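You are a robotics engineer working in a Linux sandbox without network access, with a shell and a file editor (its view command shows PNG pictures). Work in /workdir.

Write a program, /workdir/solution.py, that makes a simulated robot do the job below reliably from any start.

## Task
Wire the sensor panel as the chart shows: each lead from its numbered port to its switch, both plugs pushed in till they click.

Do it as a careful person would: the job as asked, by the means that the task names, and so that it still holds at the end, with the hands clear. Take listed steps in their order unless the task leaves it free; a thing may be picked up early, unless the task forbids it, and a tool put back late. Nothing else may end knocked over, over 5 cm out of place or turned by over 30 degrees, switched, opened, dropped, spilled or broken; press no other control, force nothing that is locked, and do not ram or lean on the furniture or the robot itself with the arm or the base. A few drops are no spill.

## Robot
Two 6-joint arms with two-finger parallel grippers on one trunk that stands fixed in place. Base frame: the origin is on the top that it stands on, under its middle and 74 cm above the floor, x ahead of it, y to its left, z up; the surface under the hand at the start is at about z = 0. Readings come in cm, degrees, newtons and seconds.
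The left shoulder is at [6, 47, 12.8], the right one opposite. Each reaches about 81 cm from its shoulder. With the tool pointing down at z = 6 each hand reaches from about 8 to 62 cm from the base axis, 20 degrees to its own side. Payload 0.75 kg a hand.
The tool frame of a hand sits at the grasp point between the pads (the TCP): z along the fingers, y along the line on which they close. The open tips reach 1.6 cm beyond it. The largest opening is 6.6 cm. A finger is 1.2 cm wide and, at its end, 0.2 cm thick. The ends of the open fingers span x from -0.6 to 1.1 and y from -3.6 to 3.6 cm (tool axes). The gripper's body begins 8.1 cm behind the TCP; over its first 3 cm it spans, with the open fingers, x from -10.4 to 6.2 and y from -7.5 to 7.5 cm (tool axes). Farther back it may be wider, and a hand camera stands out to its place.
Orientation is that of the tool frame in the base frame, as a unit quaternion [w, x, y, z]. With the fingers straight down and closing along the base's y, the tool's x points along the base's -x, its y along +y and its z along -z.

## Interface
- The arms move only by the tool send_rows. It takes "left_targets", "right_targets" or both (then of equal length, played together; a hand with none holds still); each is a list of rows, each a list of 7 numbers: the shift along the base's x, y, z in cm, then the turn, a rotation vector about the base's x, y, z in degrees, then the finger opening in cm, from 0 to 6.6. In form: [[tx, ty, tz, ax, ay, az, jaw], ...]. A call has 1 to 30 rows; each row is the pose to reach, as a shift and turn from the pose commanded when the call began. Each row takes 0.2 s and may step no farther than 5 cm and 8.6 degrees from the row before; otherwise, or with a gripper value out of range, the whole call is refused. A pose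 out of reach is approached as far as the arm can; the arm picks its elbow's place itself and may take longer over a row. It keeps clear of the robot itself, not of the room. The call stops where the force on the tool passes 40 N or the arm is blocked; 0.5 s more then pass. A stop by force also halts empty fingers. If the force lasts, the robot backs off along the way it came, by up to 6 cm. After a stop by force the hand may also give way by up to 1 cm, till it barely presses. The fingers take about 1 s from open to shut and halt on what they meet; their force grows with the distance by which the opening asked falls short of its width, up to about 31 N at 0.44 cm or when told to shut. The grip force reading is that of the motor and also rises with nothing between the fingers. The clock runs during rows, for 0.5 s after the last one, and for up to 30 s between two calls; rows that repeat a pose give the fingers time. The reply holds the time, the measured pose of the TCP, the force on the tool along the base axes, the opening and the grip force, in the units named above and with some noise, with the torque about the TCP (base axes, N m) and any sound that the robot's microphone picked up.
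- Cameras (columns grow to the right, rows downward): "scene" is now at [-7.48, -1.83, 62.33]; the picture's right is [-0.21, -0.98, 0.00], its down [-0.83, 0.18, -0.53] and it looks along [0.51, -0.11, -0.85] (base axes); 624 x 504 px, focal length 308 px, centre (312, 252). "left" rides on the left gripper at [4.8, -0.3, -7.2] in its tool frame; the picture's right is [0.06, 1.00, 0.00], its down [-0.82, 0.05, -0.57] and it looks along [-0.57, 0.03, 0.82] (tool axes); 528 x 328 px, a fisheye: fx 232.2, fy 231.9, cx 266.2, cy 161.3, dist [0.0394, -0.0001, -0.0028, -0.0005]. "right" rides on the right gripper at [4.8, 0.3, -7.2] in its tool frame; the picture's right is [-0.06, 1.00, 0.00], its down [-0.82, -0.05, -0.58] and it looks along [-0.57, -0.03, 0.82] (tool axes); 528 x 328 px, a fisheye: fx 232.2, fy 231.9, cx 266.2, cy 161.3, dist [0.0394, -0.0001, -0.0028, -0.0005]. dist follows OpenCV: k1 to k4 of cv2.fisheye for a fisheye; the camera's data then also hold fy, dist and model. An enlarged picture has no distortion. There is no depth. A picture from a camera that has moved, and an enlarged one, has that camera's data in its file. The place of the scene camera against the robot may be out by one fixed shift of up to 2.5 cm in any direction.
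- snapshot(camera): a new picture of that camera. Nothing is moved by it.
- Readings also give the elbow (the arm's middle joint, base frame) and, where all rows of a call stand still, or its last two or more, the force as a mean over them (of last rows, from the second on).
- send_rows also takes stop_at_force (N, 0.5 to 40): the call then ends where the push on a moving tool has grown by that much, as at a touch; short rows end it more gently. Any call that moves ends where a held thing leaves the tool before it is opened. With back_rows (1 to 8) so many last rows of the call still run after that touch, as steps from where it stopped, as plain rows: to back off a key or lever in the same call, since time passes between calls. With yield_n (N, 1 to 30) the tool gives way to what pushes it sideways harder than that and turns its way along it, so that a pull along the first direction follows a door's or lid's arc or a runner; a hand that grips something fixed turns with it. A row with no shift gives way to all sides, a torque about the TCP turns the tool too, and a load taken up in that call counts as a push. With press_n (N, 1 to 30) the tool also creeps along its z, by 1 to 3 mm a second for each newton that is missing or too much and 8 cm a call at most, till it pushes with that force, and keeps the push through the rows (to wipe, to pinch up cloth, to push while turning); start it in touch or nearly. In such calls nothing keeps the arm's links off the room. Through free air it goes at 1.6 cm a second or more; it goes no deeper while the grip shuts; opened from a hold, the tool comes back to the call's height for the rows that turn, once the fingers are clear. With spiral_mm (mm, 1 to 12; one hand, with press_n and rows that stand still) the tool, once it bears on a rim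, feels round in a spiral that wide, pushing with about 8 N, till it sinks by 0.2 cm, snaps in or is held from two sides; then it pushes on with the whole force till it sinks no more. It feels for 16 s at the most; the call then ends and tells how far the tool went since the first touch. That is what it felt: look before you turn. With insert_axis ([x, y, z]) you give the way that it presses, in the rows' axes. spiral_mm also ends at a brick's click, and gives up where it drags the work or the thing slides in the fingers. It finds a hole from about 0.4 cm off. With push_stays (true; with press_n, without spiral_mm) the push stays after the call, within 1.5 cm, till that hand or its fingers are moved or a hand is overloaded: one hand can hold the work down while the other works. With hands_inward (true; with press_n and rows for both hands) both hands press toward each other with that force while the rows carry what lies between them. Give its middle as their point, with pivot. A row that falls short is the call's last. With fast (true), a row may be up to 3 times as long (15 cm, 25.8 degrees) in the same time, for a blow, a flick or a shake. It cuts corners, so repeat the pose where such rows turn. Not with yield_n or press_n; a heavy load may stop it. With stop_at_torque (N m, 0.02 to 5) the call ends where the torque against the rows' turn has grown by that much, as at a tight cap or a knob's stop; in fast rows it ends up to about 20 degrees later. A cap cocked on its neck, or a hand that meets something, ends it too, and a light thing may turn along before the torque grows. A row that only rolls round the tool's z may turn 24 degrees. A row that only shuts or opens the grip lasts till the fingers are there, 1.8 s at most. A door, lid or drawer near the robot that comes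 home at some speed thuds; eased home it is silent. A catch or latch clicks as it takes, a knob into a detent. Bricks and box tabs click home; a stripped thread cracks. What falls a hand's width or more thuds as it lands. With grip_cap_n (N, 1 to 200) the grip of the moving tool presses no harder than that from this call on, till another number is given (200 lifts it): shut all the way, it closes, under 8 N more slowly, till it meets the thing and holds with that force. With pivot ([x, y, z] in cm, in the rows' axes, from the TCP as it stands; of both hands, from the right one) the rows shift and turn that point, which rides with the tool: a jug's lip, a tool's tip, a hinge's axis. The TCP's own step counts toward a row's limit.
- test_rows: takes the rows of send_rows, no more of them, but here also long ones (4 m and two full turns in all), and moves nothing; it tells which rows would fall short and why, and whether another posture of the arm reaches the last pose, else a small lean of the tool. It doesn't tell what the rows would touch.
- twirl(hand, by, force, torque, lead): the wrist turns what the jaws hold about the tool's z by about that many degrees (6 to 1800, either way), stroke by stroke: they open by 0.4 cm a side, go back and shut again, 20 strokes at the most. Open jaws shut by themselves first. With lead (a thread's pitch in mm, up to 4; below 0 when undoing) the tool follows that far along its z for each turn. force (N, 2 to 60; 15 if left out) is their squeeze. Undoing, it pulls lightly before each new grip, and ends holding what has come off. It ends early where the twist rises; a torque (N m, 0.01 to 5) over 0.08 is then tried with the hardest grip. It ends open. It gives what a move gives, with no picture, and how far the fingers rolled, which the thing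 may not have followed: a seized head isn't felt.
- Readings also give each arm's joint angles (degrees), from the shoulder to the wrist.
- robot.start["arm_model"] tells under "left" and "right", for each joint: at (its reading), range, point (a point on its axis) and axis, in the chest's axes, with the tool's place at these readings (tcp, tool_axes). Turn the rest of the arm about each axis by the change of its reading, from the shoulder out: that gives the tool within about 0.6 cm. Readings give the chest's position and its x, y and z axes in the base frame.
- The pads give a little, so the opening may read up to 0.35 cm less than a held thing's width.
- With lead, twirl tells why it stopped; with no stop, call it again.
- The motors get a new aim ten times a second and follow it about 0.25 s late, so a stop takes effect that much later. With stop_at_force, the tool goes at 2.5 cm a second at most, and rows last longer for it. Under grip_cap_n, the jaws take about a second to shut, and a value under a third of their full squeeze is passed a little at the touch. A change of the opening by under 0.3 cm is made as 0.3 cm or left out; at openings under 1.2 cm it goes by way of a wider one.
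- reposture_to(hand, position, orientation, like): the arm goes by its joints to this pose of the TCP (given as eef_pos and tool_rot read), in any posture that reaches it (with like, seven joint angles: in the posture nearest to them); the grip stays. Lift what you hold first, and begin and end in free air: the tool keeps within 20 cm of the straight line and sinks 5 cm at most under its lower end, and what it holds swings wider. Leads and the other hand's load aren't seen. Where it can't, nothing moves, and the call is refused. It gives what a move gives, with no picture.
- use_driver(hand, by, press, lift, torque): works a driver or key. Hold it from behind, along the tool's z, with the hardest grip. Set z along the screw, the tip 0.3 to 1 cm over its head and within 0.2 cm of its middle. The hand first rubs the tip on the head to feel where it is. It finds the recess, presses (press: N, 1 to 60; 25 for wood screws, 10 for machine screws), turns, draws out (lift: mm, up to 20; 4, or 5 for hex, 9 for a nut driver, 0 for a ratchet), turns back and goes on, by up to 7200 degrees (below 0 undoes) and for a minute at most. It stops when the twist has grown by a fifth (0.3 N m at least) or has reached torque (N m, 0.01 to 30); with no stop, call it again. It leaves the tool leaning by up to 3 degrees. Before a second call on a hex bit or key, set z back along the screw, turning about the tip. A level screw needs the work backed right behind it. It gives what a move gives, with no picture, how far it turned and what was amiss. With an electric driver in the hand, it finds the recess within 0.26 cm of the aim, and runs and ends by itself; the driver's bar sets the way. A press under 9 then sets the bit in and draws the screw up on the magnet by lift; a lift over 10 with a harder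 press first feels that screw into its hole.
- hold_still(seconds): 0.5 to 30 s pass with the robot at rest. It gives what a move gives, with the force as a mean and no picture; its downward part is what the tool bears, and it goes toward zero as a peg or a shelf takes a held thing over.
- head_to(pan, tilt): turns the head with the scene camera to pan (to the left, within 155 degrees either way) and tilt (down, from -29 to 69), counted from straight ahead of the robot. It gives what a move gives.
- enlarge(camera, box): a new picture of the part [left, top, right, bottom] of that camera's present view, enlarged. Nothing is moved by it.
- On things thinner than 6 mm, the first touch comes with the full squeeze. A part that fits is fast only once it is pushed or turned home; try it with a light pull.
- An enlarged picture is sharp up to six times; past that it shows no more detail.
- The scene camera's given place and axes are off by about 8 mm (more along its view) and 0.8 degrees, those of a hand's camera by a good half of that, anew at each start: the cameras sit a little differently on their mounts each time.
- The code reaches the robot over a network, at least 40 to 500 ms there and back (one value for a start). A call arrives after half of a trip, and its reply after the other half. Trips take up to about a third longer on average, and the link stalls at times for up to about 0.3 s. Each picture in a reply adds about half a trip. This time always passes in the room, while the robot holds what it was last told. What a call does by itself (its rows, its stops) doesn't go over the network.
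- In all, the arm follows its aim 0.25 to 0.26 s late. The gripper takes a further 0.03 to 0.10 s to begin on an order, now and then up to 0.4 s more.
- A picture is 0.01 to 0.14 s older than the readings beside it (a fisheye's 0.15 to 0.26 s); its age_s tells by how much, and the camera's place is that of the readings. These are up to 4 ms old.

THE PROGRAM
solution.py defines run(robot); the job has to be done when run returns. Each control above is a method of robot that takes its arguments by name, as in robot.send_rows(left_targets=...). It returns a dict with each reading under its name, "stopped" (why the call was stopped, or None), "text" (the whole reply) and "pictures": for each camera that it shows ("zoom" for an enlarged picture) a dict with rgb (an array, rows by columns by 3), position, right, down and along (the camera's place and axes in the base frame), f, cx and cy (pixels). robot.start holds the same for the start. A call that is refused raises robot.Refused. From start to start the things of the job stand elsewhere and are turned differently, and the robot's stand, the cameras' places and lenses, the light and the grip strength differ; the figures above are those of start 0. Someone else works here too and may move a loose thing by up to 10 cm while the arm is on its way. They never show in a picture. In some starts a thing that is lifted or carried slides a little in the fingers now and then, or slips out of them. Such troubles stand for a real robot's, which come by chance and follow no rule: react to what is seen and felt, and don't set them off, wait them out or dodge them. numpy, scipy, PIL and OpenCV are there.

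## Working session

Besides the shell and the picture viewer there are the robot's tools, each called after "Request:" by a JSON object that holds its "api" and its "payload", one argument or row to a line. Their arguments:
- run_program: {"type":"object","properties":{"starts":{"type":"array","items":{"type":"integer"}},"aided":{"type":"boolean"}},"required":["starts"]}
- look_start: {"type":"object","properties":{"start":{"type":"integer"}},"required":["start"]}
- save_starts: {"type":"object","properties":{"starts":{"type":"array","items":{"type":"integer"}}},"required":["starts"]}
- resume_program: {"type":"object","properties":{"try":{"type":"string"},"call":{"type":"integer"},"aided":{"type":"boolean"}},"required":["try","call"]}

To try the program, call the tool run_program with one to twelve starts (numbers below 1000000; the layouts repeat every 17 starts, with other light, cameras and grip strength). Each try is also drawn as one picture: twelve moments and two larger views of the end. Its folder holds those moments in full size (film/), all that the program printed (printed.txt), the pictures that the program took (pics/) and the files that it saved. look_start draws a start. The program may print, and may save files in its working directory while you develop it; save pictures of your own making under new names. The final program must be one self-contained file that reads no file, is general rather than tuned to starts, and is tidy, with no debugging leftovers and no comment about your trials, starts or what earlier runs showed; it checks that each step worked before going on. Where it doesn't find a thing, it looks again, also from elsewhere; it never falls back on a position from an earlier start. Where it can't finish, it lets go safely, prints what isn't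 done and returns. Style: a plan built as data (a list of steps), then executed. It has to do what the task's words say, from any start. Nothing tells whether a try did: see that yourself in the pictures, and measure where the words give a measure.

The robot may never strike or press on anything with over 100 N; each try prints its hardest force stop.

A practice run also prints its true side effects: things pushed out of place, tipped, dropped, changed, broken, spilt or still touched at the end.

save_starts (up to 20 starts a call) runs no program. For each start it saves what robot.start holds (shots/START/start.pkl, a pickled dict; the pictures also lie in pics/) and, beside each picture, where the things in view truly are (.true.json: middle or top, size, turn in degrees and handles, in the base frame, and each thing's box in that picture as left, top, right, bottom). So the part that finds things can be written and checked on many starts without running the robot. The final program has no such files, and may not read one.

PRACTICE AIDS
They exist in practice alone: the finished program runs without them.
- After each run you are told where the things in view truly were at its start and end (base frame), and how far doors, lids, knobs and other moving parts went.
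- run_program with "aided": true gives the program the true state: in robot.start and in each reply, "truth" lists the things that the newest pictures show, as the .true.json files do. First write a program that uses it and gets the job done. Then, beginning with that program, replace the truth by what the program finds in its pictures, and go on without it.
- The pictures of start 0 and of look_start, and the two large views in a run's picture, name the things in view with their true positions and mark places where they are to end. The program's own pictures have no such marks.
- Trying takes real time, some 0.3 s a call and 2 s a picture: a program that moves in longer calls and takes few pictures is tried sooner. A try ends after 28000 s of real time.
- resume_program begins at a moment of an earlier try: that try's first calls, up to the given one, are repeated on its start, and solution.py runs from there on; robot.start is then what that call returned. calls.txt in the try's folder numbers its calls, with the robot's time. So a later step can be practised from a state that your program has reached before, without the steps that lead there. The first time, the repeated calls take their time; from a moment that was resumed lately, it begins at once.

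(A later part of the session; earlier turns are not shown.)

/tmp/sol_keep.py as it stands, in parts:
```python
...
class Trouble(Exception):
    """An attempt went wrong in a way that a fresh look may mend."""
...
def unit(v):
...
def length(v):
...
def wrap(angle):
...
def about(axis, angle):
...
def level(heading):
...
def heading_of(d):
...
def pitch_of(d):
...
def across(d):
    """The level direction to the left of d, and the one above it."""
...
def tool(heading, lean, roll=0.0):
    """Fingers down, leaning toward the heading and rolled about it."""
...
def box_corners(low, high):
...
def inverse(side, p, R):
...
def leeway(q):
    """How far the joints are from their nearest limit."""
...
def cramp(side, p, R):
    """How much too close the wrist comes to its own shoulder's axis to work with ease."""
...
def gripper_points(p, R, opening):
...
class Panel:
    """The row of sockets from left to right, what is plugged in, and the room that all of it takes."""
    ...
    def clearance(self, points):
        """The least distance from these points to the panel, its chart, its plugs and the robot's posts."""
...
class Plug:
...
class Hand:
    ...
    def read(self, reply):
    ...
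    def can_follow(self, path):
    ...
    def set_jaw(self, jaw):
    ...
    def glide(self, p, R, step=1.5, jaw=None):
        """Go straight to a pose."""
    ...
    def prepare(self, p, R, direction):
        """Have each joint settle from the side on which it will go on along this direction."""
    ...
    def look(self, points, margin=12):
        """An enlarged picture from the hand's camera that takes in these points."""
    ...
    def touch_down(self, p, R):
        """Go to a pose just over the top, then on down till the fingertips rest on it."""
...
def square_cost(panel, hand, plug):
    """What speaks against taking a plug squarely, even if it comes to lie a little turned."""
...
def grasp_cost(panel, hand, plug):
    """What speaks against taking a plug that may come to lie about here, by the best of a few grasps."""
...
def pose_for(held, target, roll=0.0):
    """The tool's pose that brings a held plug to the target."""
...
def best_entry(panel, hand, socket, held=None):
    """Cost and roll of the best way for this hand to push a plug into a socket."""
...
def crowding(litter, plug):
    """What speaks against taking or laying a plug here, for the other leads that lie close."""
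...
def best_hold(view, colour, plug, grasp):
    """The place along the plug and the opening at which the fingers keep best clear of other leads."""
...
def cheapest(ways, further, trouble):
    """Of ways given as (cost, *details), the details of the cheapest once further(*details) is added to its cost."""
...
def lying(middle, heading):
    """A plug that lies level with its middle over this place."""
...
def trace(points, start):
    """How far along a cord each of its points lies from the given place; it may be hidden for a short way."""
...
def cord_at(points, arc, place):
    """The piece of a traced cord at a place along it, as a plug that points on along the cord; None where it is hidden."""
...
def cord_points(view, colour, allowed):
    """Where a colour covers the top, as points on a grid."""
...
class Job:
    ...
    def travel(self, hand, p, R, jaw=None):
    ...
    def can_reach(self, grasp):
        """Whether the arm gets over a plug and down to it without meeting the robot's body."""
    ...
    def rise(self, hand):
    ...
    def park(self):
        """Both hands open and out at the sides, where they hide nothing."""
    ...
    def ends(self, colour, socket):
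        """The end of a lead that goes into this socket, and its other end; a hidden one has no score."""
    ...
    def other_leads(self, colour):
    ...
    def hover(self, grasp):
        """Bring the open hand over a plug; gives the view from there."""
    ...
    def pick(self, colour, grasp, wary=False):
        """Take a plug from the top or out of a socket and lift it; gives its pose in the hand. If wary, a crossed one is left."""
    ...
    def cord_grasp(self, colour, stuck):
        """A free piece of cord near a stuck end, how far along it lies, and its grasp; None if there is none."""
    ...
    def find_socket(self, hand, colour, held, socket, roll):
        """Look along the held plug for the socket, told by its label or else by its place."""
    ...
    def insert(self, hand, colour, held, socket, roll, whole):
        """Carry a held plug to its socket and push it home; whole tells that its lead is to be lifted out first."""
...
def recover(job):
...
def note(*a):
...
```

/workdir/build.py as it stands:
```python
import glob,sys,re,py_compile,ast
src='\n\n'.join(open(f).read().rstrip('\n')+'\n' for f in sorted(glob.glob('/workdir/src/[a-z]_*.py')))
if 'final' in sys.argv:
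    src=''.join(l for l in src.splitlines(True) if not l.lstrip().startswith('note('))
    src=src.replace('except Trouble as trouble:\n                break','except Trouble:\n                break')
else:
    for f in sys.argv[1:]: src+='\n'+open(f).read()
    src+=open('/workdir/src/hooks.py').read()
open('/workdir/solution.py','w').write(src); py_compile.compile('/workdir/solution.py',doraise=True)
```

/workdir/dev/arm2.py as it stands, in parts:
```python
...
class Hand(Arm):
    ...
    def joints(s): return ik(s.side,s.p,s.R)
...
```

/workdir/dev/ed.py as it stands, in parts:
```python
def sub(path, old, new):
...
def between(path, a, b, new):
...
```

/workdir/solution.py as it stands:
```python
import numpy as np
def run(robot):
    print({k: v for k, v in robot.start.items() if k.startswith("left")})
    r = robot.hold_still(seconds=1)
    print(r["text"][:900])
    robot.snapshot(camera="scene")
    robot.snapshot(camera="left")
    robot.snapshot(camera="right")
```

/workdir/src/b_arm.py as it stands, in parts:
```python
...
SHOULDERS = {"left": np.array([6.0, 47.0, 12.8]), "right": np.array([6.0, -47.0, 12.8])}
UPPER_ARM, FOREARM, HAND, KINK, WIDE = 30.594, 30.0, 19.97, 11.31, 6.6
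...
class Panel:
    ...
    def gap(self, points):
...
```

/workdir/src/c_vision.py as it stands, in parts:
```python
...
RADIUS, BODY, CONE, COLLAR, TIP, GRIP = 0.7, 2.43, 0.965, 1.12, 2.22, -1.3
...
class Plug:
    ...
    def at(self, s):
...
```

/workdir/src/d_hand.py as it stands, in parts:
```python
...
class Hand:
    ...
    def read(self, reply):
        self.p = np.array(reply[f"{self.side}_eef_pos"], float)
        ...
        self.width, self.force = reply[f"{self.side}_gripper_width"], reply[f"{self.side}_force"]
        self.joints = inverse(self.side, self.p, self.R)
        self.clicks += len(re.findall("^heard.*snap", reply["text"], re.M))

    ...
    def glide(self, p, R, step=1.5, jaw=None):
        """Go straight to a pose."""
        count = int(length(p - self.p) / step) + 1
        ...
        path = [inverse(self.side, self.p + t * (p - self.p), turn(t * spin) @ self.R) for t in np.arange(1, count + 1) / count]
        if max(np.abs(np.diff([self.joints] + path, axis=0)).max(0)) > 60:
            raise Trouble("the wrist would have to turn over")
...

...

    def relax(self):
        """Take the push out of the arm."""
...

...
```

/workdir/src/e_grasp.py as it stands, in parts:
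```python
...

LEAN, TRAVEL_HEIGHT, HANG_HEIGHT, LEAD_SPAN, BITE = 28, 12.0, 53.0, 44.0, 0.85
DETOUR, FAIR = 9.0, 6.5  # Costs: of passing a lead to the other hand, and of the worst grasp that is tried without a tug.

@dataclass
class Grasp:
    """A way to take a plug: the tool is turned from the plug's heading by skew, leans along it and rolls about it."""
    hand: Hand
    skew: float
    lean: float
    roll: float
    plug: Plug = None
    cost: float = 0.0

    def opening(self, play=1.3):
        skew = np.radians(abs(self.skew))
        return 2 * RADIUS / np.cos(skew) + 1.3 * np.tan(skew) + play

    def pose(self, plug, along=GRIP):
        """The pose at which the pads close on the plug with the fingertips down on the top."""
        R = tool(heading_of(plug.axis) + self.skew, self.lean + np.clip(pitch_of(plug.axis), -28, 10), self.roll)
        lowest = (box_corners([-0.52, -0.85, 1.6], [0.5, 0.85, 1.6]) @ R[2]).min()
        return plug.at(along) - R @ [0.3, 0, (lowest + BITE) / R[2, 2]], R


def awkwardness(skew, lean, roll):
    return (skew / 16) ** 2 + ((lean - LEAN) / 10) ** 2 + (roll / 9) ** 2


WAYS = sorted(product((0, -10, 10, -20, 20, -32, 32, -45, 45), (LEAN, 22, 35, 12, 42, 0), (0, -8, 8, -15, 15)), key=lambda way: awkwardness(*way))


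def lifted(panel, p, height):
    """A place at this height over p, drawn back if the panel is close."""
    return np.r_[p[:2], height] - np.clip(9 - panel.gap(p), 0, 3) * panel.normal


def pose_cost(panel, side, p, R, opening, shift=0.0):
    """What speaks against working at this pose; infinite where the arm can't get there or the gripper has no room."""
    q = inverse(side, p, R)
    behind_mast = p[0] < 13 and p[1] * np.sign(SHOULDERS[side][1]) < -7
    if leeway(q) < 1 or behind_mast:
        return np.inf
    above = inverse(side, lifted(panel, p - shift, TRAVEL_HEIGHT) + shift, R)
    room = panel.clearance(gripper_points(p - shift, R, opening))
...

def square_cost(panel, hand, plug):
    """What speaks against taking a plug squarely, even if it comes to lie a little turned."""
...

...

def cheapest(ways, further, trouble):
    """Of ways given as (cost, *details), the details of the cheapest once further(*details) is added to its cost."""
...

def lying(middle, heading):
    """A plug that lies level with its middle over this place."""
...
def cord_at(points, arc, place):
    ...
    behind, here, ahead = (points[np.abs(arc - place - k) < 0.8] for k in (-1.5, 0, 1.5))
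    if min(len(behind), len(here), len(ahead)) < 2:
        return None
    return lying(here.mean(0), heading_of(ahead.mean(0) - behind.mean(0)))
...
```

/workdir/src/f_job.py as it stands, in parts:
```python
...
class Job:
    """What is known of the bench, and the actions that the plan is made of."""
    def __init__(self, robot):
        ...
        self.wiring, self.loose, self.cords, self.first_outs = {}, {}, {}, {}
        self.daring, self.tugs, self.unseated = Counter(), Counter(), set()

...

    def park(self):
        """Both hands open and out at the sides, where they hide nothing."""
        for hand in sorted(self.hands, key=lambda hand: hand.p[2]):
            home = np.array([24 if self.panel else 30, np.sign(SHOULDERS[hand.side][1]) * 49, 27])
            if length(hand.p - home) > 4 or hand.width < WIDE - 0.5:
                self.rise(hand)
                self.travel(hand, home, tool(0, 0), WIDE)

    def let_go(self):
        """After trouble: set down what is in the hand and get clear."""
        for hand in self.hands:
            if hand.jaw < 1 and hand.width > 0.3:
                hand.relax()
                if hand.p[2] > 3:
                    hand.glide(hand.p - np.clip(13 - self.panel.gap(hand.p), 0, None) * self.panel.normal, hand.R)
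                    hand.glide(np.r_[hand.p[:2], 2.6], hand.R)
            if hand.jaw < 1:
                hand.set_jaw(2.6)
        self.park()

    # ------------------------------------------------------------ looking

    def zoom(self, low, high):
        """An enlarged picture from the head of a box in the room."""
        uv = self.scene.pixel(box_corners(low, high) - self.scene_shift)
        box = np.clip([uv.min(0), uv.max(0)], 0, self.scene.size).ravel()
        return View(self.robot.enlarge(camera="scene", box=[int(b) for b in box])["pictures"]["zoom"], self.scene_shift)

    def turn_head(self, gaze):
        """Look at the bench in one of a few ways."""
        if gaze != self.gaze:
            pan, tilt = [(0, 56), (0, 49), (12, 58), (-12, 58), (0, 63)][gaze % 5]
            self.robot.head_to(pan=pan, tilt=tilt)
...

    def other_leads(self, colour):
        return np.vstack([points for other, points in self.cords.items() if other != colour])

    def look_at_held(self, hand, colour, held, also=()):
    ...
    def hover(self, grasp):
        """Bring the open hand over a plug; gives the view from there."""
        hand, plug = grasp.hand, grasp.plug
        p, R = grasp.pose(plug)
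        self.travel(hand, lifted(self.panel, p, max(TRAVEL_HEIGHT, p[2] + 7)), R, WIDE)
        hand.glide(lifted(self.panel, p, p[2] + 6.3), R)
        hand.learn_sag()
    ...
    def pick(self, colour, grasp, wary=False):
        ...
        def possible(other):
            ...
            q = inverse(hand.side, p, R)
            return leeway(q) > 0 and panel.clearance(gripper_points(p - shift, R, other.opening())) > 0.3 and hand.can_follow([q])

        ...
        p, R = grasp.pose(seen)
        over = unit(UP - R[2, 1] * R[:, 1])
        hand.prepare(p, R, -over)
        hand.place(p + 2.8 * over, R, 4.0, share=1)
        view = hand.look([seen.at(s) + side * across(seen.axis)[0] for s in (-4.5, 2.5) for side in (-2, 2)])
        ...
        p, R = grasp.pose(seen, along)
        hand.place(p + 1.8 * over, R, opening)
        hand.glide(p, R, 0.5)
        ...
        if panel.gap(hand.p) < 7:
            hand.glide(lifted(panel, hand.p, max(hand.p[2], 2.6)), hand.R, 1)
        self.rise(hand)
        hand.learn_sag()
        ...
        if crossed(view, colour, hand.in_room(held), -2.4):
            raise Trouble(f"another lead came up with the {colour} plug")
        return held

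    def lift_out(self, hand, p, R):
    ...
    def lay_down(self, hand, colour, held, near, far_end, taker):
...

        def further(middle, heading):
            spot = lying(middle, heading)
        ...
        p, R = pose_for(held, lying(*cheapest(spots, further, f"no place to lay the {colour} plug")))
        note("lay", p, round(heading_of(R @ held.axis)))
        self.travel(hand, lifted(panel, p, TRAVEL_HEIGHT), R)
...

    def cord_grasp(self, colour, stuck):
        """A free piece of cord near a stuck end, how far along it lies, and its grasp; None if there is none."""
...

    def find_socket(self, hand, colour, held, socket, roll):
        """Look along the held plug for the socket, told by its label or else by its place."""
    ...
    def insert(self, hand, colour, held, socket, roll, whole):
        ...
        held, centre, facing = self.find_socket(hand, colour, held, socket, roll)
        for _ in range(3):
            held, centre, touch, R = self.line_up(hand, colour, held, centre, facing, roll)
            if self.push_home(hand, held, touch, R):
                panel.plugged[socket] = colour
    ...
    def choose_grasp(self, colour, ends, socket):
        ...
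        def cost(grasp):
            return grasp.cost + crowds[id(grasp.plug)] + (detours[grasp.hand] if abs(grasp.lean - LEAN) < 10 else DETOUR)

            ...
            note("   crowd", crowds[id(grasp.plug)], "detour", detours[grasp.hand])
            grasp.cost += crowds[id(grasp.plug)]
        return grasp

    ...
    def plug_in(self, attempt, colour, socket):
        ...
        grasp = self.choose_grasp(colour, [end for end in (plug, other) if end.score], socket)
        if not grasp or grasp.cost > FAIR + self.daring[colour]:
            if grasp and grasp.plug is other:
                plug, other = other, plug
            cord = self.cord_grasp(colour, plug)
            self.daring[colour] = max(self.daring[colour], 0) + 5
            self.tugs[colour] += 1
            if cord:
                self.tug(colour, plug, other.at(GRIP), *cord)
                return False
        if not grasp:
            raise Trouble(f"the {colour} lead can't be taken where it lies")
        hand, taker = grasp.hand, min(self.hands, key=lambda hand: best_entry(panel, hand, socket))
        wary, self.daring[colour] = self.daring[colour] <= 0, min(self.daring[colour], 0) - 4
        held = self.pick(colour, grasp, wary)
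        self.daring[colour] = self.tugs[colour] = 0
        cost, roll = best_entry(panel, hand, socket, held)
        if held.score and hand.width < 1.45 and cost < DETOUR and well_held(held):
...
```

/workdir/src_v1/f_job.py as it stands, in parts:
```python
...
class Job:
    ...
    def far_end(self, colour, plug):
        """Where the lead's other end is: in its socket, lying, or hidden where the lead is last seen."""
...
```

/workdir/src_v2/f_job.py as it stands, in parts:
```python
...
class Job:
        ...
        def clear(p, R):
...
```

Request:
{"api": "resume_program", "payload": {
  "try": "027_start16",
  "call": 454,
  "aided": true
}}

```text
start 16: the program ran to its end; ended at 640 s after 4 calls; force stops 0; side effects: sensor yellow lead a is still touched; sensor yellow lead b is still touched; sensor yellow lead is still touched; picture: runs/028_start16/film.png
truly, at the start (base frame, cm): orange lead middle [40.4, 14.5, 0.3]; orange plug middle [40.8, 39.0, 0.7], turned 2.0 degrees; orange plug middle [39.8, -10.0, 0.7], turned 175.0 degrees; green lead middle [36.5, 1.3, 0.3]; green plug middle [36.3, 25.8, 0.7], turned 177.0 degrees; green plug middle [37.0, -23.2, 0.7], turned 4.0 degrees; yellow lead middle [18.1, 15.8, 0.3]; yellow plug middle [19.8, 40.2, 0.7], turned -1.0 degrees; yellow plug middle [16.2, -8.6, 0.7], turned 172.0 degrees; purple lead middle [29.8, 6.0, 0.3]; purple plug middle [29.6, 30.5, 0.7], turned 4.0 degrees; purple plug middle [29.8, -18.5, 0.7], turned 177.0 degrees; blue lead middle [25.2, -7.3, 0.3]; blue plug middle [23.1, 17.1, 0.7], turned -178.0 degrees; blue plug middle [27.6, -31.7, 0.7], turned 9.0 degrees; wiring chart middle [66.6, -5.3, 17.3], turned -94.0 degrees
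truly, at the end (base frame, cm): orange lead middle [30.0, 18.3, 2.5]; orange plug middle [42.7, 22.0, 5.0], turned -77.0 degrees; orange plug middle [42.8, 13.5, 5.0], turned -90.0 degrees; green lead middle [31.0, -0.6, 2.3]; green plug middle [42.8, 10.1, 5.0], turned -83.0 degrees; green plug middle [42.8, -12.0, 5.0], turned 96.0 degrees; yellow lead middle [11.4, 1.1, 14.8]; yellow plug middle [24.6, 2.5, 35.7], turned -67.0 degrees; yellow plug middle [-4.0, -6.3, 0.7], turned 138.0 degrees; purple lead middle [31.5, -13.5, 2.6]; purple plug middle [42.8, -0.1, 5.0], turned -90.0 degrees; purple plug middle [42.8, -27.0, 5.0], turned 93.0 degrees; blue lead middle [30.1, -11.9, 3.1]; blue plug middle [42.8, -3.5, 5.0], turned -89.0 degrees; blue plug middle [42.8, -19.5, 5.0], turned 166.0 degrees
{'left_eef_pos': [24.15, 4.02, 37.44], 'left_tool_rot': [0.277, 0.246, 0.862, -0.344], 'left_force': [-10.2, 6.1, -18.8], 'left_moment': [0.13, 0.09, -0.02], 'left_gripper_width': 1.29, 'left_finger_force': 33.2, 'left_joint angles': [67.1, -8.5, 0.0, 86.5, 0.0, 49.6, 35.1], 'left_elbow': [6.61, 45.6, 43.4], "left joints allow a turn about the tool's z of": [210.0, -140.0]}
t: 639.2
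left_eef_pos: [24.13, 3.97, 37.47]
left_tool_rot: [0.277, 0.246, 0.862, -0.345]
left_force: [-11.0, 6.3, -19.6]
left_mean force: [-10.26, 5.89, -18.86]
left_moment: [0.13, 0.1, -0.03]
left_gripper_width: 1.29
left_finger_force: 33.1
left_joint angles: [67.1, -8.4, 0.0, 86.4, 0.1, 49.5, 35.1]
left_elbow: [6.61, 45.6, 43.4]
right_eef_pos: [24.04, -49.13, 28.32]
right_tool_rot: [0.006, -0.001, 1.0, 0.005]
right_force: [0.3, 0.0, -0.5]
right_mean force: [-0.04, 0.15, -0.6]
right_moment: [0.01, 0.0, 0.0]
right_gripper_width: 6.6
right_finger_force: 0.0
right_joint angles: [-7.5, -32.7, 0.0, 109.2, 0.8, 103.0, -7.5]
right_elbow: [-5.1, -45.5, 41.31]
chest position: [-0.01, 0.01, 12.8]
chest axes: [[1.0, 0.0, 0.0], [0.0, 1.0, 0.0], [0.0, 0.0, 1.0]]
head pan, tilt: [0.0, 56.1]
```

```bash
cd /workdir && ls runs/028_start16/pics | tail -8; f=$(ls runs/028_start16/pics/*scene.png | tail -1); g=$(ls runs/028_start16/pics/*right.png | tail -1); python3 mont.py v/a.png 2 1.0 $f $g $(ls runs/028_start16/film/*.png | tail -2)
```

```text
504_scene.json
504_scene.png
505_left.json
505_left.png
506_right.json
506_right.png
```

View /workdir/v/a.png

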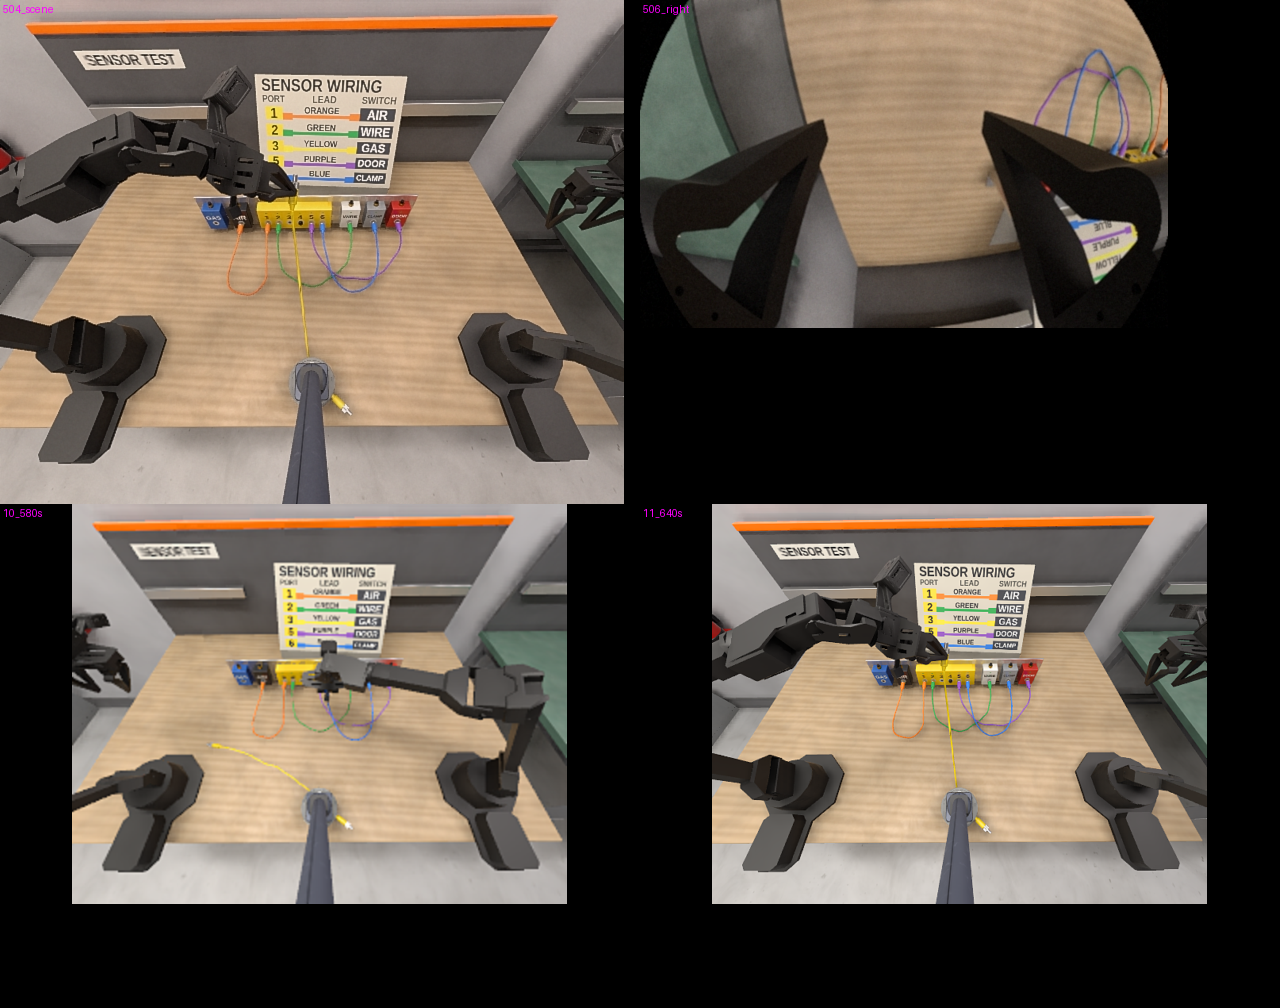

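```bash
cd /workdir && cp -r src src_v3 && cat dev/ed.py && cat > /tmp/e1.py <<'EOF'
exec(open('dev/ed.py').read())
# ---- grasps
between(G, '@dataclass\nclass Grasp', 'def square_cost', '''@dataclass
class Grasp:
    """A way to take a plug or a cord: the tool is turned from its heading by skew, leans along it and rolls about it."""
    hand: Hand
    skew: float
    lean: float
    roll: float
    plug: Plug = None
    radius: float = RADIUS
    cost: float = 0.0

    def opening(self, play=1.3):
        skew = np.radians(abs(self.skew))
        return 2 * self.radius / np.cos(skew) + 1.3 * np.tan(skew) + play

    def pose(self, plug, along=GRIP):
        """The pose at which the pads close on the plug with the fingertips down on the top."""
        R = tool(heading_of(plug.axis) + self.skew, self.lean + np.clip(pitch_of(plug.axis), -28, 10), self.roll)
        lowest = (box_corners([-0.52, -0.85, 1.6], [0.5, 0.85, 1.6]) @ R[2]).min()
        return plug.at(along) - R @ [0.3, 0, (lowest + BITE) / R[2, 2]], R


def awkwardness(skew, lean, roll):
    return (skew / 16) ** 2 + ((lean - LEAN) / 10) ** 2 + (roll / 9) ** 2


WAYS = sorted(product((0, -10, 10, -20, 20, -32, 32, -45, 45, -60, 60), (LEAN, 22, 35, 12, 42, 0), (0, -8, 8, -15, 15)),
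              key=lambda way: awkwardness(*way))


def lifted(panel, p, height):
    """A place at this height over p, drawn back if the panel is close."""
    return np.r_[p[:2], height] - np.clip(9 - panel.gap(p), 0, 3) * panel.normal


def approach(panel, p, R, distance):
    """A place on the way down to a grasp; close to the panel the hand comes aslant."""
    return p + distance * unit(UP - R[2, 1] * R[:, 1]) - np.clip(4.5 - panel.gap(p), 0, max(distance - 1.8, 0)) * panel.normal


def grasp_room(panel, p, R, opening):
    """The least room that the gripper has at a grasp and on its way down to it."""
    stages = [(0, opening)] + [(1.8, opening), (2.8, max(opening, 4.0))] * int(panel.gap(p) < 7)
    return min(panel.clearance(gripper_points(approach(panel, p, R, distance), R, jaw)) for distance, jaw in stages)


def pose_cost(panel, side, p, R, opening, shift=0.0):
    """What speaks against working at this pose; infinite where the arm can't get there or the gripper has no room."""
    q = inverse(side, p, R)
    behind_mast = p[0] < 13 and p[1] * np.sign(SHOULDERS[side][1]) < -7
    if leeway(q) < 1 or behind_mast:
        return np.inf
    above = inverse(side, lifted(panel, p - shift, TRAVEL_HEIGHT) + shift, R)
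    room = grasp_room(panel, p - shift, R, opening)
    if leeway(above) < -3 or abs(above[5] - q[5]) > 90 or room < 0.5:
        return np.inf
    return 3 * max(2.2 - room, 0) ** 2 + (max(8 - leeway(q), 0) / 5) ** 2


def grasps(panel, hand, plug, shift=0.0, radius=RADIUS):
    """The grasps of a lying plug or piece of cord by this hand, the least awkward first."""
    found = []
    for way in WAYS:
        found.sort(key=lambda grasp: grasp.cost)
        while found and found[0].cost <= awkwardness(*way):
            yield found.pop(0)
        grasp = Grasp(hand, *way, plug, radius)
        if grasp.opening() < 5:
            grasp.cost = awkwardness(*way) + pose_cost(panel, hand.side, *grasp.pose(plug), grasp.opening(), shift)
            found += [grasp] * int(grasp.cost < np.inf)
    yield from sorted(found, key=lambda grasp: grasp.cost)


''')
between(G, 'def cheapest', 'def lying(', '''def cheapest(ways, work_out):
    """Of ways given as (cost, *details), the best as (cost, result); work_out(*details) gives a further cost and the result."""
    best = np.inf, None
    for cost, *details in sorted(ways, key=lambda way: way[0]):
        if cost >= best[0]:
            break
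        further, result = work_out(*details)
        if cost + further < best[0]:
            best = cost + further, result
    return best


def in_the_way(litter, start, goal):
    """Whether fingers that go along the top from start to goal would meet any of these points."""
    way, points = (goal - start)[:2], litter - start[:2]
    return bool(np.any(np.linalg.norm(points - np.outer(np.clip(points @ way / (way @ way + 1e-9), 0, 1), way), axis=1) < 1.3))


''')
sub(G, '''    if min(len(behind), len(here), len(ahead)) < 2:
        return None''', '''    if any(len(part) < 2 or length(np.ptp(part, axis=0)) > 3 for part in (behind, here, ahead)):
        return None''')
sub(G, 'LEAN, TRAVEL_HEIGHT, HANG_HEIGHT, LEAD_SPAN, BITE = 28, 12.0, 53.0, 44.0, 0.85', 'LEAN, TRAVEL_HEIGHT, HANG_HEIGHT, LEAD_SPAN, BITE, CORD = 28, 12.0, 53.0, 44.0, 0.85, 0.35')

# ---- hand
sub(H, '''        self.joints = inverse(self.side, self.p, self.R)
        self.clicks''', '''        self.joints, self.flipped = inverse(self.side, self.p, self.R), reply[f"{self.side}_joint angles"][5] < 0
        self.clicks''')
sub(H, '''    def relax(self):''', '''    def unflip(self, p, R):
        """Go to a pose high in free air, and bring a wrist that has bent over backward round again."""
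        orientation, like = np.roll(Rotation.from_matrix(R).as_quat(), 1), np.insert(inverse(self.side, p, R), 2, 0)
        self.read(self.robot.reposture_to(hand=self.side, position=p.tolist(), orientation=orientation.tolist(), like=like.tolist()))
        self.aim, self.sag, self.slack = self.joints, np.zeros(6), np.zeros(6)

    def relax(self):''')
sub(H, '''        if max(np.abs(np.diff([self.joints] + path, axis=0)).max(0)) > 60:''', '''        if np.abs(np.diff([self.joints] + path, axis=0)).max() > 60 or min(q[4] for q in path) < min(5, self.joints[4] - 1):''')

# ---- job
sub(J, 'self.daring, self.tugs, self.unseated = Counter(), Counter(), set()', 'self.tugs, self.tried, self.unseated = Counter(), [], set()')
between(J, '    def park(self):', '    # ------------------------------------------------------------ looking', '''    def park(self):
        """Both hands open and out at the sides, where they hide nothing."""
        for hand in sorted(self.hands, key=lambda hand: hand.p[2]):
            home = np.array([24 if self.panel else 30, np.sign(SHOULDERS[hand.side][1]) * 49, 27])
            if hand.flipped:
                self.rise(hand)
                hand.unflip(home, tool(0, 0))
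            if length(hand.p - home) > 4 or hand.width < WIDE - 0.5:
                self.rise(hand)
                self.travel(hand, home, tool(0, 0), WIDE)

    def set_down(self, hand):
        """Lower what is in the hand to the top, clear of the panel."""
        hand.relax()
        if hand.p[2] > 3:
            spot = hand.p - np.clip(13 - self.panel.gap(hand.p), 0, None) * self.panel.normal
            if hand.p[2] > TRAVEL_HEIGHT + 3 and not cramp(hand.side, spot - 8 * unit(spot - SHOULDERS[hand.side]), tool(0, 0)):
                self.travel(hand, np.r_[spot[:2], TRAVEL_HEIGHT], tool(heading_of(spot - SHOULDERS[hand.side]), LEAN))
            else:
                hand.glide(spot, hand.R)
            hand.glide(np.r_[hand.p[:2], 2.6], hand.R)

    def let_go(self, attempt):
        """After trouble: set down what is in the hand, or at last just open it, and get clear."""
        for hand in self.hands:
            if hand.jaw < 1:
                if hand.width > 0.25 and attempt < 2:
                    self.set_down(hand)
                hand.set_jaw(2.6)
        self.park()

''')
sub(J, '''    def other_leads(self, colour):
        return np.vstack([points for other, points in self.cords.items() if other != colour])
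''', '''    def other_leads(self, colour, fixed=False):
        """Points of the other leads, or only of those that are plugged in."""
        others = set(self.panel.plugged.values() if fixed else self.cords) - {colour}
        return np.vstack([np.zeros((0, 2))] + [self.cords[other] for other in others])

    def failures(self, grasp):
        """What speaks against a grasp because the same hand has just tried about there in vain."""
        return 6 * sum(hand is grasp.hand and length(place - grasp.plug.at(GRIP)) < 3 for hand, place in self.tried)
''')
sub(J, '''        hand, plug = grasp.hand, grasp.plug
        p, R = grasp.pose(plug)
        self.travel(''', '''        hand, plug = grasp.hand, grasp.plug
        p, R = grasp.pose(plug)
        self.tried.append((hand, plug.at(GRIP)))
        self.travel(''')
sub(J, 'return leeway(q) > 0 and panel.clearance(gripper_points(p - shift, R, other.opening())) > 0.3 and hand.can_follow([q])', 'return leeway(q) > 0 and grasp_room(panel, p - shift, R, other.opening()) > 0.3 and hand.can_follow([q])')
sub(J, '''        over = unit(UP - R[2, 1] * R[:, 1])
        hand.prepare(p, R, -over)
        hand.place(p + 2.8 * over, R, 4.0, share=1)''', '''        hand.prepare(p, R, p - approach(panel, p, R, 1))
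        hand.place(approach(panel, p, R, 2.8), R, max(grasp.opening(), 4.0), share=1)''')
sub(J, 'hand.place(p + 1.8 * over, R, opening)', 'hand.place(approach(panel, p, R, 1.8), R, opening)')
sub(J, '''            hand.glide(lifted(panel, hand.p, max(hand.p[2], 2.6)), hand.R, 1)
        self.rise(hand)''', '''            hand.glide(lifted(panel, hand.p, max(hand.p[2], 2.6)), hand.R, 1)
        self.rise(hand)''')
sub(J, '''            raise Trouble(f"another lead came up with the {colour} plug")
        return held''', '''            raise Trouble(f"another lead came up with the {colour} plug")
        self.tried, self.tugs[colour] = [], 0
        return held''')
between(J, '        def further(middle, heading):', '        note("lay", p', '''        def work_out(middle, heading):
            spot = lying(middle, heading)
            pose = pose_for(held, spot)
            cost = pose_cost(panel, hand.side, *pose, 3.0)
            return cost if cost == np.inf else cost + crowding(litter, spot) + square_cost(panel, taker, spot), pose

        cost, pose = cheapest(spots, work_out)
        if cost == np.inf:
            raise Trouble(f"no place to lay the {colour} plug")
        p, R = pose
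''')
between(J, '    def cord_grasp(self', '    def find_socket(', '''    def tug_goal(self, colour, stuck, far_end, place, grasp):
        """Cost and pose of the best place to draw a grasped piece of cord to, so that the stuck end comes to lie free."""
        def work_out(goal, turned, comes):
            cost = pose_cost(panel, hand.side, goal, turned, 3.0)
            if cost == np.inf or abs(inverse(hand.side, goal, turned)[5] - inverse(hand.side, p, R)[5]) > 120:
                return np.inf, None
            return cost + min(grasp_cost(panel, taker, comes) for taker in self.hands), (goal, turned)

        hand, panel, start, end = grasp.hand, self.panel, grasp.plug.at(GRIP), stuck.at(GRIP)
        litter, fixed = self.other_leads(colour), self.other_leads(colour, fixed=True)
        (p, R), ways = grasp.pose(grasp.plug), []
        for x, y in product(range(9, 38, 2), range(-41, 42, 2)):
            middle = np.array([x, y, RADIUS])
            drawn = length(end - middle) - place
            slack = far_end[2] < 3 or length(middle - far_end) < LEAD_SPAN - place
            if 4 < drawn < 24 and slack and panel.gap(middle) > 7 and not in_the_way(fixed, start, middle):
                comes = lying(end - drawn * unit(end - middle), heading_of(end - middle))
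                turned = about(2, wrap(heading_of(end - middle) - heading_of(end - start))) @ R
                cost = ((drawn - 11) / 6) ** 2 + crowding(litter, comes) + 0.3 * max(10 - panel.gap(comes.origin), 0)
                cost += max(length(end - far_end) - length(comes.origin - far_end), 0) / 4 + 1.5 * in_the_way(litter, start, middle)
                ways.append((cost, p + middle - start + UP, turned, comes))
        return cheapest(ways, work_out)

    def plan_tug(self, colour, ends):
        """The grasp of a cord and the pose to draw it to that best free one of its ends, rather the first; or None."""
        def work_out(stuck, far_end, place, grasp):
            cost, pose = self.tug_goal(colour, stuck, far_end, place, grasp) if self.can_reach(grasp) else (np.inf, None)
            return cost, (grasp, pose)

        cord, litter, ways = self.cords[colour], self.other_leads(colour), []
        for extra, (stuck, other) in ((0, ends), (2, ends[::-1])):
            arc = trace(cord, stuck.at(GRIP))
            for place in range(5, 31, 2) if stuck.origin[2] < 3 else ():
                piece = cord_at(cord, arc, place)
                for heading, hand in product((0, 180), self.hands) if piece else ():
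                    turned = lying(piece.at(GRIP), heading_of(piece.axis) + heading)
                    for grasp in islice(grasps(self.panel, hand, turned, radius=CORD), 1):
                        cost = extra + abs(place - 7) / 4 + cramp(hand.side, *grasp.pose(turned)) / 2 + crowding(litter, turned)
                        ways.append((cost + grasp.cost + self.failures(grasp), stuck, other.at(GRIP), place, grasp))
        cost, tug = cheapest(sorted(ways, key=lambda way: way[0])[:20], work_out)
        note("   plan_tug", len(ways), cost)
        return tug

    def tug(self, colour, grasp, pose):
        """Take a piece of cord and draw it along the top to a pose."""
        hand, piece, panel = grasp.hand, grasp.plug, self.panel
        note("tug", colour, piece.at(GRIP), round(heading_of(piece.axis)), hand.side, grasp.skew, grasp.lean, grasp.roll, "gap", round(panel.gap(piece.at(GRIP)), 1), "to", pose[0])
        (p, R), (goal, turned) = grasp.pose(piece), pose
        self.hover(grasp)
        hand.prepare(p, R, -UP)
        for distance in (4.0, 2.4):
            hand.place(approach(panel, p, R, distance), R, max(grasp.opening(), 4.0), share=1)
            view = hand.look(piece.at(GRIP) + box_corners([-3, -3, 0], [3, 3, 0]))
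            points = cord_points(view, colour, lambda points: np.abs((points - piece.at(GRIP)) @ piece.axis) < 1)
            aside = (points - piece.origin[:2]) @ across(piece.axis)[0][:2]
            if not np.any(np.abs(aside) < 2.5):
                raise Trouble(f"the {colour} cord isn't where it was")
            nearest = aside[np.argmin(np.abs(aside))]
            piece = Plug(piece.origin + aside[np.abs(aside - nearest) < 1].mean() * across(piece.axis)[0], piece.axis)
            p, R = grasp.pose(piece)
        hand.place(approach(panel, p, R, 1.8), R, best_hold(view, colour, piece, grasp)[1] + 0.2)
        hand.touch_down(approach(panel, p, R, 0.6), R)
        hand.set_jaw(0)
        note("   shut", hand.width, hand.p - p)
        if hand.width < 0.2:
            raise Trouble(f"the fingers missed the {colour} cord")
        if panel.gap(hand.p) < 7:
            hand.glide(lifted(panel, hand.p, hand.p[2] + 0.6), R, 1)
        hand.glide(hand.p + 0.4 * (goal - hand.p) + 0.6 * UP, R)
        hand.glide(goal, turned, 1)
        hand.set_jaw(2.4)
        self.rise(hand)

''')
sub(J, "return grasp.cost + crowds[id(grasp.plug)] + (detours", "return grasp.cost + crowds[id(grasp.plug)] + self.failures(grasp) + (detours")
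sub(J, "grasp.cost += crowds[id(grasp.plug)]\n", "grasp.cost += crowds[id(grasp.plug)] + self.failures(grasp)\n")
between(J, '        if not grasp or grasp.cost > FAIR', '        cost, roll = best_entry(panel, hand, socket, held)', '''        if grasp and grasp.plug is other:
            plug, other = other, plug
        if not grasp or grasp.cost > FAIR + 5 * self.tugs[colour]:
            self.tugs[colour] += 1
            tug = self.plan_tug(colour, (plug, other))
            if tug:
                self.tug(colour, *tug)
                return False
        if not grasp:
            raise Trouble(f"the {colour} lead can't be taken where it lies")
        hand, taker = grasp.hand, min(self.hands, key=lambda hand: best_entry(panel, hand, socket))
        held = self.pick(colour, grasp, wary=self.tugs[colour] < 2)
''')
sub(J, '''    for _ in range(3):
        try:
            return job.let_go()''', '''    for attempt in range(4):
        try:
            return job.let_go(attempt)''')
EOF
python3 /tmp/e1.py && python3 build.py && grep -n "Grasp(" src/*.py | cut -c1-160; grep -c "came up" runs/02[67]*/log.txt
```

```text
def sub(path, old, new):
    s=open(path).read(); assert s.count(old)==1,(path,s.count(old),old[:60]); open(path,'w').write(s.replace(old,new))
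def between(path, a, b, new):
    s=open(path).read(); i=s.index(a); j=s.index(b,i) if b else len(s); open(path,'w').write(s[:i]+new+s[j:])
V,A,H,G,J=('/workdir/src/'+n for n in ('c_vision.py','b_arm.py','d_hand.py','e_grasp.py','f_job.py'))
src/e_grasp.py:73:        grasp = Grasp(hand, *way, plug, radius)
src/e_grasp.py:82:    return sum(pose_cost(panel, hand.side, *Grasp(hand, skew, LEAN, 0).pose(plug), 3.0) for skew in (0, -15, 15))
src/e_grasp.py:87:    ways = [Grasp(hand, *way) for way in WAYS[:30:3]]
src/e_grasp.py:102:    p, R = Grasp(grasp.hand, 0, grasp.lean, grasp.roll).pose(plug, along)
src/e_grasp.py:114:    held = held or usual_hold(Grasp(hand, 0, LEAN, 0))
runs/026_start11/log.txt:0
runs/026_start12/log.txt:0
runs/026_start13/log.txt:1
runs/026_start14/log.txt:0
runs/026_start15/log.txt:0
runs/026_start16/log.txt:0
runs/026_start5/log.txt:0
runs/027_start1/log.txt:0
runs/027_start14/log.txt:0
runs/027_start15/log.txt:0
runs/027_start16/log.txt:0
runs/027_start5/log.txt:0
runs/027_start8/log.txt:0
```

```bash
cd /workdir && cat > /tmp/e2.py <<'EOF'
exec(open('dev/ed.py').read())
sub(J, '''            if hand.p[2] > TRAVEL_HEIGHT + 3 and not cramp(hand.side, spot - 8 * unit(spot - SHOULDERS[hand.side]), tool(0, 0)):
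                self.travel(hand, np.r_[spot[:2], TRAVEL_HEIGHT], tool(heading_of(spot - SHOULDERS[hand.side]), LEAN))''', '''            if hand.p[2] > TRAVEL_HEIGHT + 3:
                self.travel(hand, np.r_[spot[:2], TRAVEL_HEIGHT], tool(heading_of(spot - SHOULDERS[hand.side]), LEAN / 2))''')
sub(J, 'best_hold(view, colour, piece, grasp)[1] + 0.2)', 'best_hold(view, colour, piece, grasp)[1])')
EOF
python3 /tmp/e2.py; cat > dev/t_letgo.py <<'EOF'
def run(robot):
    robot.start.setdefault("pictures", {})
    for s in ("left", "right"):
        robot.start["pictures"][s] = robot.snapshot(camera=s)["pictures"][s]
    job = Job(robot)
    job.panel = Panel(np.array([[44.5, y, 5] for y in (29, 22, 13.5, 10, 6.6, 0, -3.5, -12, -19.5, -27)]), level(0), None)
    for h in job.hands:
        if h.width < 2: h.jaw = 0
        print(h.side, h.flipped, h.p, robot.start[h.side + "_joint angles"])
    recover(job)
    r = robot.hold_still(seconds=0.5)
    print(r["left_joint angles"], r["left_eef_pos"], r["left_gripper_width"])
EOF
python3 build.py dev/t_letgo.py
```

```text
(no output)
```

Request:
{"api": "resume_program", "payload": {
  "try": "027_start16",
  "call": 455,
  "aided": true
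}}

```text
start 16: the program ran to its end; ended at 654 s after 9 calls; force stops 1, the hardest at 40 N; side effects: none; picture: runs/029_start16/film.png
truly, at the start (base frame, cm): orange lead middle [40.4, 14.5, 0.3]; orange plug middle [40.8, 39.0, 0.7], turned 2.0 degrees; orange plug middle [39.8, -10.0, 0.7], turned 175.0 degrees; green lead middle [36.5, 1.3, 0.3]; green plug middle [36.3, 25.8, 0.7], turned 177.0 degrees; green plug middle [37.0, -23.2, 0.7], turned 4.0 degrees; yellow lead middle [18.1, 15.8, 0.3]; yellow plug middle [19.8, 40.2, 0.7], turned -1.0 degrees; yellow plug middle [16.2, -8.6, 0.7], turned 172.0 degrees; purple lead middle [29.8, 6.0, 0.3]; purple plug middle [29.6, 30.5, 0.7], turned 4.0 degrees; purple plug middle [29.8, -18.5, 0.7], turned 177.0 degrees; blue lead middle [25.2, -7.3, 0.3]; blue plug middle [23.1, 17.1, 0.7], turned -178.0 degrees; blue plug middle [27.6, -31.7, 0.7], turned 9.0 degrees; wiring chart middle [66.6, -5.3, 17.3], turned -94.0 degrees
truly, at the end (base frame, cm): orange lead middle [30.0, 18.3, 2.5]; orange plug middle [42.7, 22.0, 5.0], turned -77.0 degrees; orange plug middle [42.8, 13.5, 5.0], turned -90.0 degrees; green lead middle [31.0, -0.4, 2.2]; green plug middle [42.8, 10.1, 5.0], turned -83.0 degrees; green plug middle [42.8, -12.0, 5.0], turned 96.0 degrees; yellow lead middle [12.4, 6.0, 0.4]; yellow plug middle [23.8, 0.2, 0.8], turned -152.0 degrees; yellow plug middle [11.8, -10.5, 0.8], turned 58.0 degrees; purple lead middle [31.6, -13.4, 2.5]; purple plug middle [42.8, -0.1, 5.0], turned -90.0 degrees; purple plug middle [42.8, -27.0, 5.0], turned 93.0 degrees; blue lead middle [30.1, -11.8, 3.1]; blue plug middle [42.8, -3.5, 5.0], turned -89.0 degrees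; blue plug middle [42.8, -19.5, 5.0], turned 166.0 degrees
left False [23.16 -0.46 39.38] [69.7, -4.7, 0.0, 83.8, 1.8, 39.5, 18.4]
right False [ 24.04 -49.13  28.32] [-7.5, -32.7, 0.0, 109.2, 0.8, 103.0, -7.5]
[-9.0, -31.7, 0.0, 107.9, 0.4, 103.2, -8.5] [24.43, 49.76, 28.67] 6.6
```

Request:
{"api": "resume_program", "payload": {
  "try": "027_start16",
  "call": 476,
  "aided": true
}}

```text
start 16: the program ran to its end; ended at 683 s after 6 calls; force stops 1, the hardest at 40 N; side effects: none; picture: runs/030_start16/film.png
truly, at the start (base frame, cm): orange lead middle [40.4, 14.5, 0.3]; orange plug middle [40.8, 39.0, 0.7], turned 2.0 degrees; orange plug middle [39.8, -10.0, 0.7], turned 175.0 degrees; green lead middle [36.5, 1.3, 0.3]; green plug middle [36.3, 25.8, 0.7], turned 177.0 degrees; green plug middle [37.0, -23.2, 0.7], turned 4.0 degrees; yellow lead middle [18.1, 15.8, 0.3]; yellow plug middle [19.8, 40.2, 0.7], turned -1.0 degrees; yellow plug middle [16.2, -8.6, 0.7], turned 172.0 degrees; purple lead middle [29.8, 6.0, 0.3]; purple plug middle [29.6, 30.5, 0.7], turned 4.0 degrees; purple plug middle [29.8, -18.5, 0.7], turned 177.0 degrees; blue lead middle [25.2, -7.3, 0.3]; blue plug middle [23.1, 17.1, 0.7], turned -178.0 degrees; blue plug middle [27.6, -31.7, 0.7], turned 9.0 degrees; wiring chart middle [66.6, -5.3, 17.3], turned -94.0 degrees
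truly, at the end (base frame, cm): orange lead middle [30.0, 18.3, 2.5]; orange plug middle [42.7, 22.0, 5.0], turned -77.0 degrees; orange plug middle [42.8, 13.5, 5.0], turned -90.0 degrees; green lead middle [31.0, -0.2, 2.2]; green plug middle [42.8, 10.1, 5.0], turned -82.0 degrees; green plug middle [42.8, -12.0, 5.0], turned 96.0 degrees; yellow lead middle [20.3, -1.1, 0.9]; yellow plug middle [12.7, -2.8, 0.7], turned -70.0 degrees; yellow plug middle [6.6, -3.9, 0.7], turned -124.0 degrees; purple lead middle [31.6, -13.6, 2.5]; purple plug middle [42.8, -0.1, 5.0], turned -89.0 degrees; purple plug middle [42.8, -27.0, 5.0], turned 93.0 degrees; blue lead middle [30.1, -11.9, 3.1]; blue plug middle [42.8, -3.5, 5.0], turned -89.0 degrees; blue plug middle [42.8, -19.5, 5.0], turned 166.0 degrees
left True [13.54 -1.66  4.62] [67.9, 33.4, 0.0, 83.3, -142.6, -69.3, 75.4]
right False [ 24.07 -49.1   28.36] [-7.5, -32.7, 0.0, 109.1, 0.8, 103.0, -7.5]
[-6.5, -33.0, 0.0, 112.0, -0.1, 101.2, -6.3] [23.92, 49.07, 26.95] 6.58
```

```bash
cd /workdir && python3 build.py
```

```text
(no output)
```

Request:
{"api": "run_program", "payload": {
  "starts": [15,16],
  "aided": true
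}}

```text
start 15: the program ran to its end; ended at 1752 s after 973 calls; force stops 0; side effects: none; picture: runs/031_start15/film.png
truly, at the start (base frame, cm): orange lead middle [35.2, 10.2, 0.5]; orange plug middle [38.1, 34.1, 0.7], turned -17.0 degrees; orange plug middle [37.5, -14.1, 0.7], turned -169.0 degrees; green lead middle [43.7, 11.2, 0.3]; green plug middle [45.9, 35.6, 0.7], turned 172.0 degrees; green plug middle [41.7, -13.2, 0.7], turned -1.0 degrees; yellow lead middle [18.7, -3.0, 0.3]; yellow plug middle [20.6, 21.4, 0.7], turned -1.0 degrees; yellow plug middle [16.6, -27.4, 0.7], turned 172.0 degrees; purple lead middle [38.9, -12.2, 0.3]; purple plug middle [41.0, 12.2, 0.7], turned -2.0 degrees; purple plug middle [36.7, -36.6, 0.7], turned 172.0 degrees; blue lead middle [35.5, -4.1, 0.3]; blue plug middle [41.3, 19.5, 0.7], turned 156.0 degrees; blue plug middle [31.7, -28.2, 0.7], turned -7.0 degrees; wiring chart middle [67.0, -1.1, 17.3], turned -82.0 degrees
truly, at the end (base frame, cm): orange lead middle [30.1, 13.4, 2.4]; orange plug middle [42.8, 17.0, 5.0], turned 88.0 degrees; orange plug middle [42.8, 8.5, 5.0], turned -90.0 degrees; green lead middle [37.6, -10.0, 4.8]; green plug middle [42.8, 5.1, 5.0], turned 90.0 degrees; green plug middle [42.8, -17.1, 5.0], turned 91.0 degrees; yellow lead middle [30.9, 13.9, 2.9]; yellow plug middle [42.8, 25.0, 5.0], turned -87.0 degrees; yellow plug middle [42.8, 1.7, 5.0], turned -91.0 degrees; purple lead middle [31.6, -18.3, 2.2]; purple plug middle [42.8, -5.1, 5.0], turned -83.0 degrees; purple plug middle [42.7, -32.0, 5.0], turned 98.0 degrees; blue lead middle [30.6, -16.5, 2.4]; blue plug middle [42.8, -8.5, 5.0], turned 89.0 degrees; blue plug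 middle [42.8, -24.5, 5.0], turned 91.0 degrees
plug_in: the green plug is out of reach
plug_in: the green plug is out of reach
plug_in: the green plug is out of reach
plug_in: the green plug is out of reach
plug_in: the green plug is out of reach
plug_in: the green plug is out of reach
plug_in: the green plug is out of reach
plug_in: the green plug is out of reach
plug_in: the green plug is out of reach
plug_in: the green plug is out of reach
plug_in: the green plug is out of reach
plug_in: the green plug is out of reach
plug_in: the green plug is out of reach
plug_in: the green plug is out of reach
plug_in: the green plug is out of reach
plug_in: another lead lies across the blue plug
plug_in: another lead lies across the green plug
plug_in: another lead lies across the green plug
plug_in: another lead lies across the green plug
plug_in: another lead lies across the green plug
plug_in: another lead lies across the green plug
plug_in: another lead lies across the green plug
All leads are plugged in as the chart shows.

start 16: the program ran to its end; ended at 766 s after 551 calls; force stops 0; side effects: none; picture: runs/031_start16/film.png
truly, at the start (base frame, cm): orange lead middle [40.4, 14.5, 0.3]; orange plug middle [40.8, 39.0, 0.7], turned 2.0 degrees; orange plug middle [39.8, -10.0, 0.7], turned 175.0 degrees; green lead middle [36.5, 1.3, 0.3]; green plug middle [36.3, 25.8, 0.7], turned 177.0 degrees; green plug middle [37.0, -23.2, 0.7], turned 4.0 degrees; yellow lead middle [18.1, 15.8, 0.3]; yellow plug middle [19.8, 40.2, 0.7], turned -1.0 degrees; yellow plug middle [16.2, -8.6, 0.7], turned 172.0 degrees; purple lead middle [29.8, 6.0, 0.3]; purple plug middle [29.6, 30.5, 0.7], turned 4.0 degrees; purple plug middle [29.8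, -18.5, 0.7], turned 177.0 degrees; blue lead middle [25.2, -7.3, 0.3]; blue plug middle [23.1, 17.1, 0.7], turned -178.0 degrees; blue plug middle [27.6, -31.7, 0.7], turned 9.0 degrees; wiring chart middle [66.6, -5.3, 17.3], turned -94.0 degrees
truly, at the end (base frame, cm): orange lead middle [30.1, 17.9, 2.4]; orange plug middle [42.8, 22.0, 5.0], turned 86.0 degrees; orange plug middle [42.8, 13.5, 5.0], turned 100.0 degrees; green lead middle [31.0, -0.5, 2.2]; green plug middle [42.8, 10.1, 5.0], turned -89.0 degrees; green plug middle [42.8, -12.0, 5.0], turned 91.0 degrees; yellow lead middle [30.8, 18.9, 2.8]; yellow plug middle [42.8, 6.7, 4.9], turned 59.0 degrees; yellow plug middle [42.7, 30.0, 4.9], turned -97.0 degrees; purple lead middle [31.7, -13.3, 2.3]; purple plug middle [42.8, -0.1, 5.0], turned 59.0 degrees; purple plug middle [42.8, -27.0, 5.0], turned 94.0 degrees; blue lead middle [30.1, -12.0, 3.1]; blue plug middle [42.8, -3.5, 5.1], turned -88.0 degrees; blue plug middle [42.8, -19.5, 5.0], turned 93.0 degrees
plug_in: the orange cord isn't where it was
plug_in: the pin or the socket can't be seen well
All leads are plugged in as the chart shows.
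```

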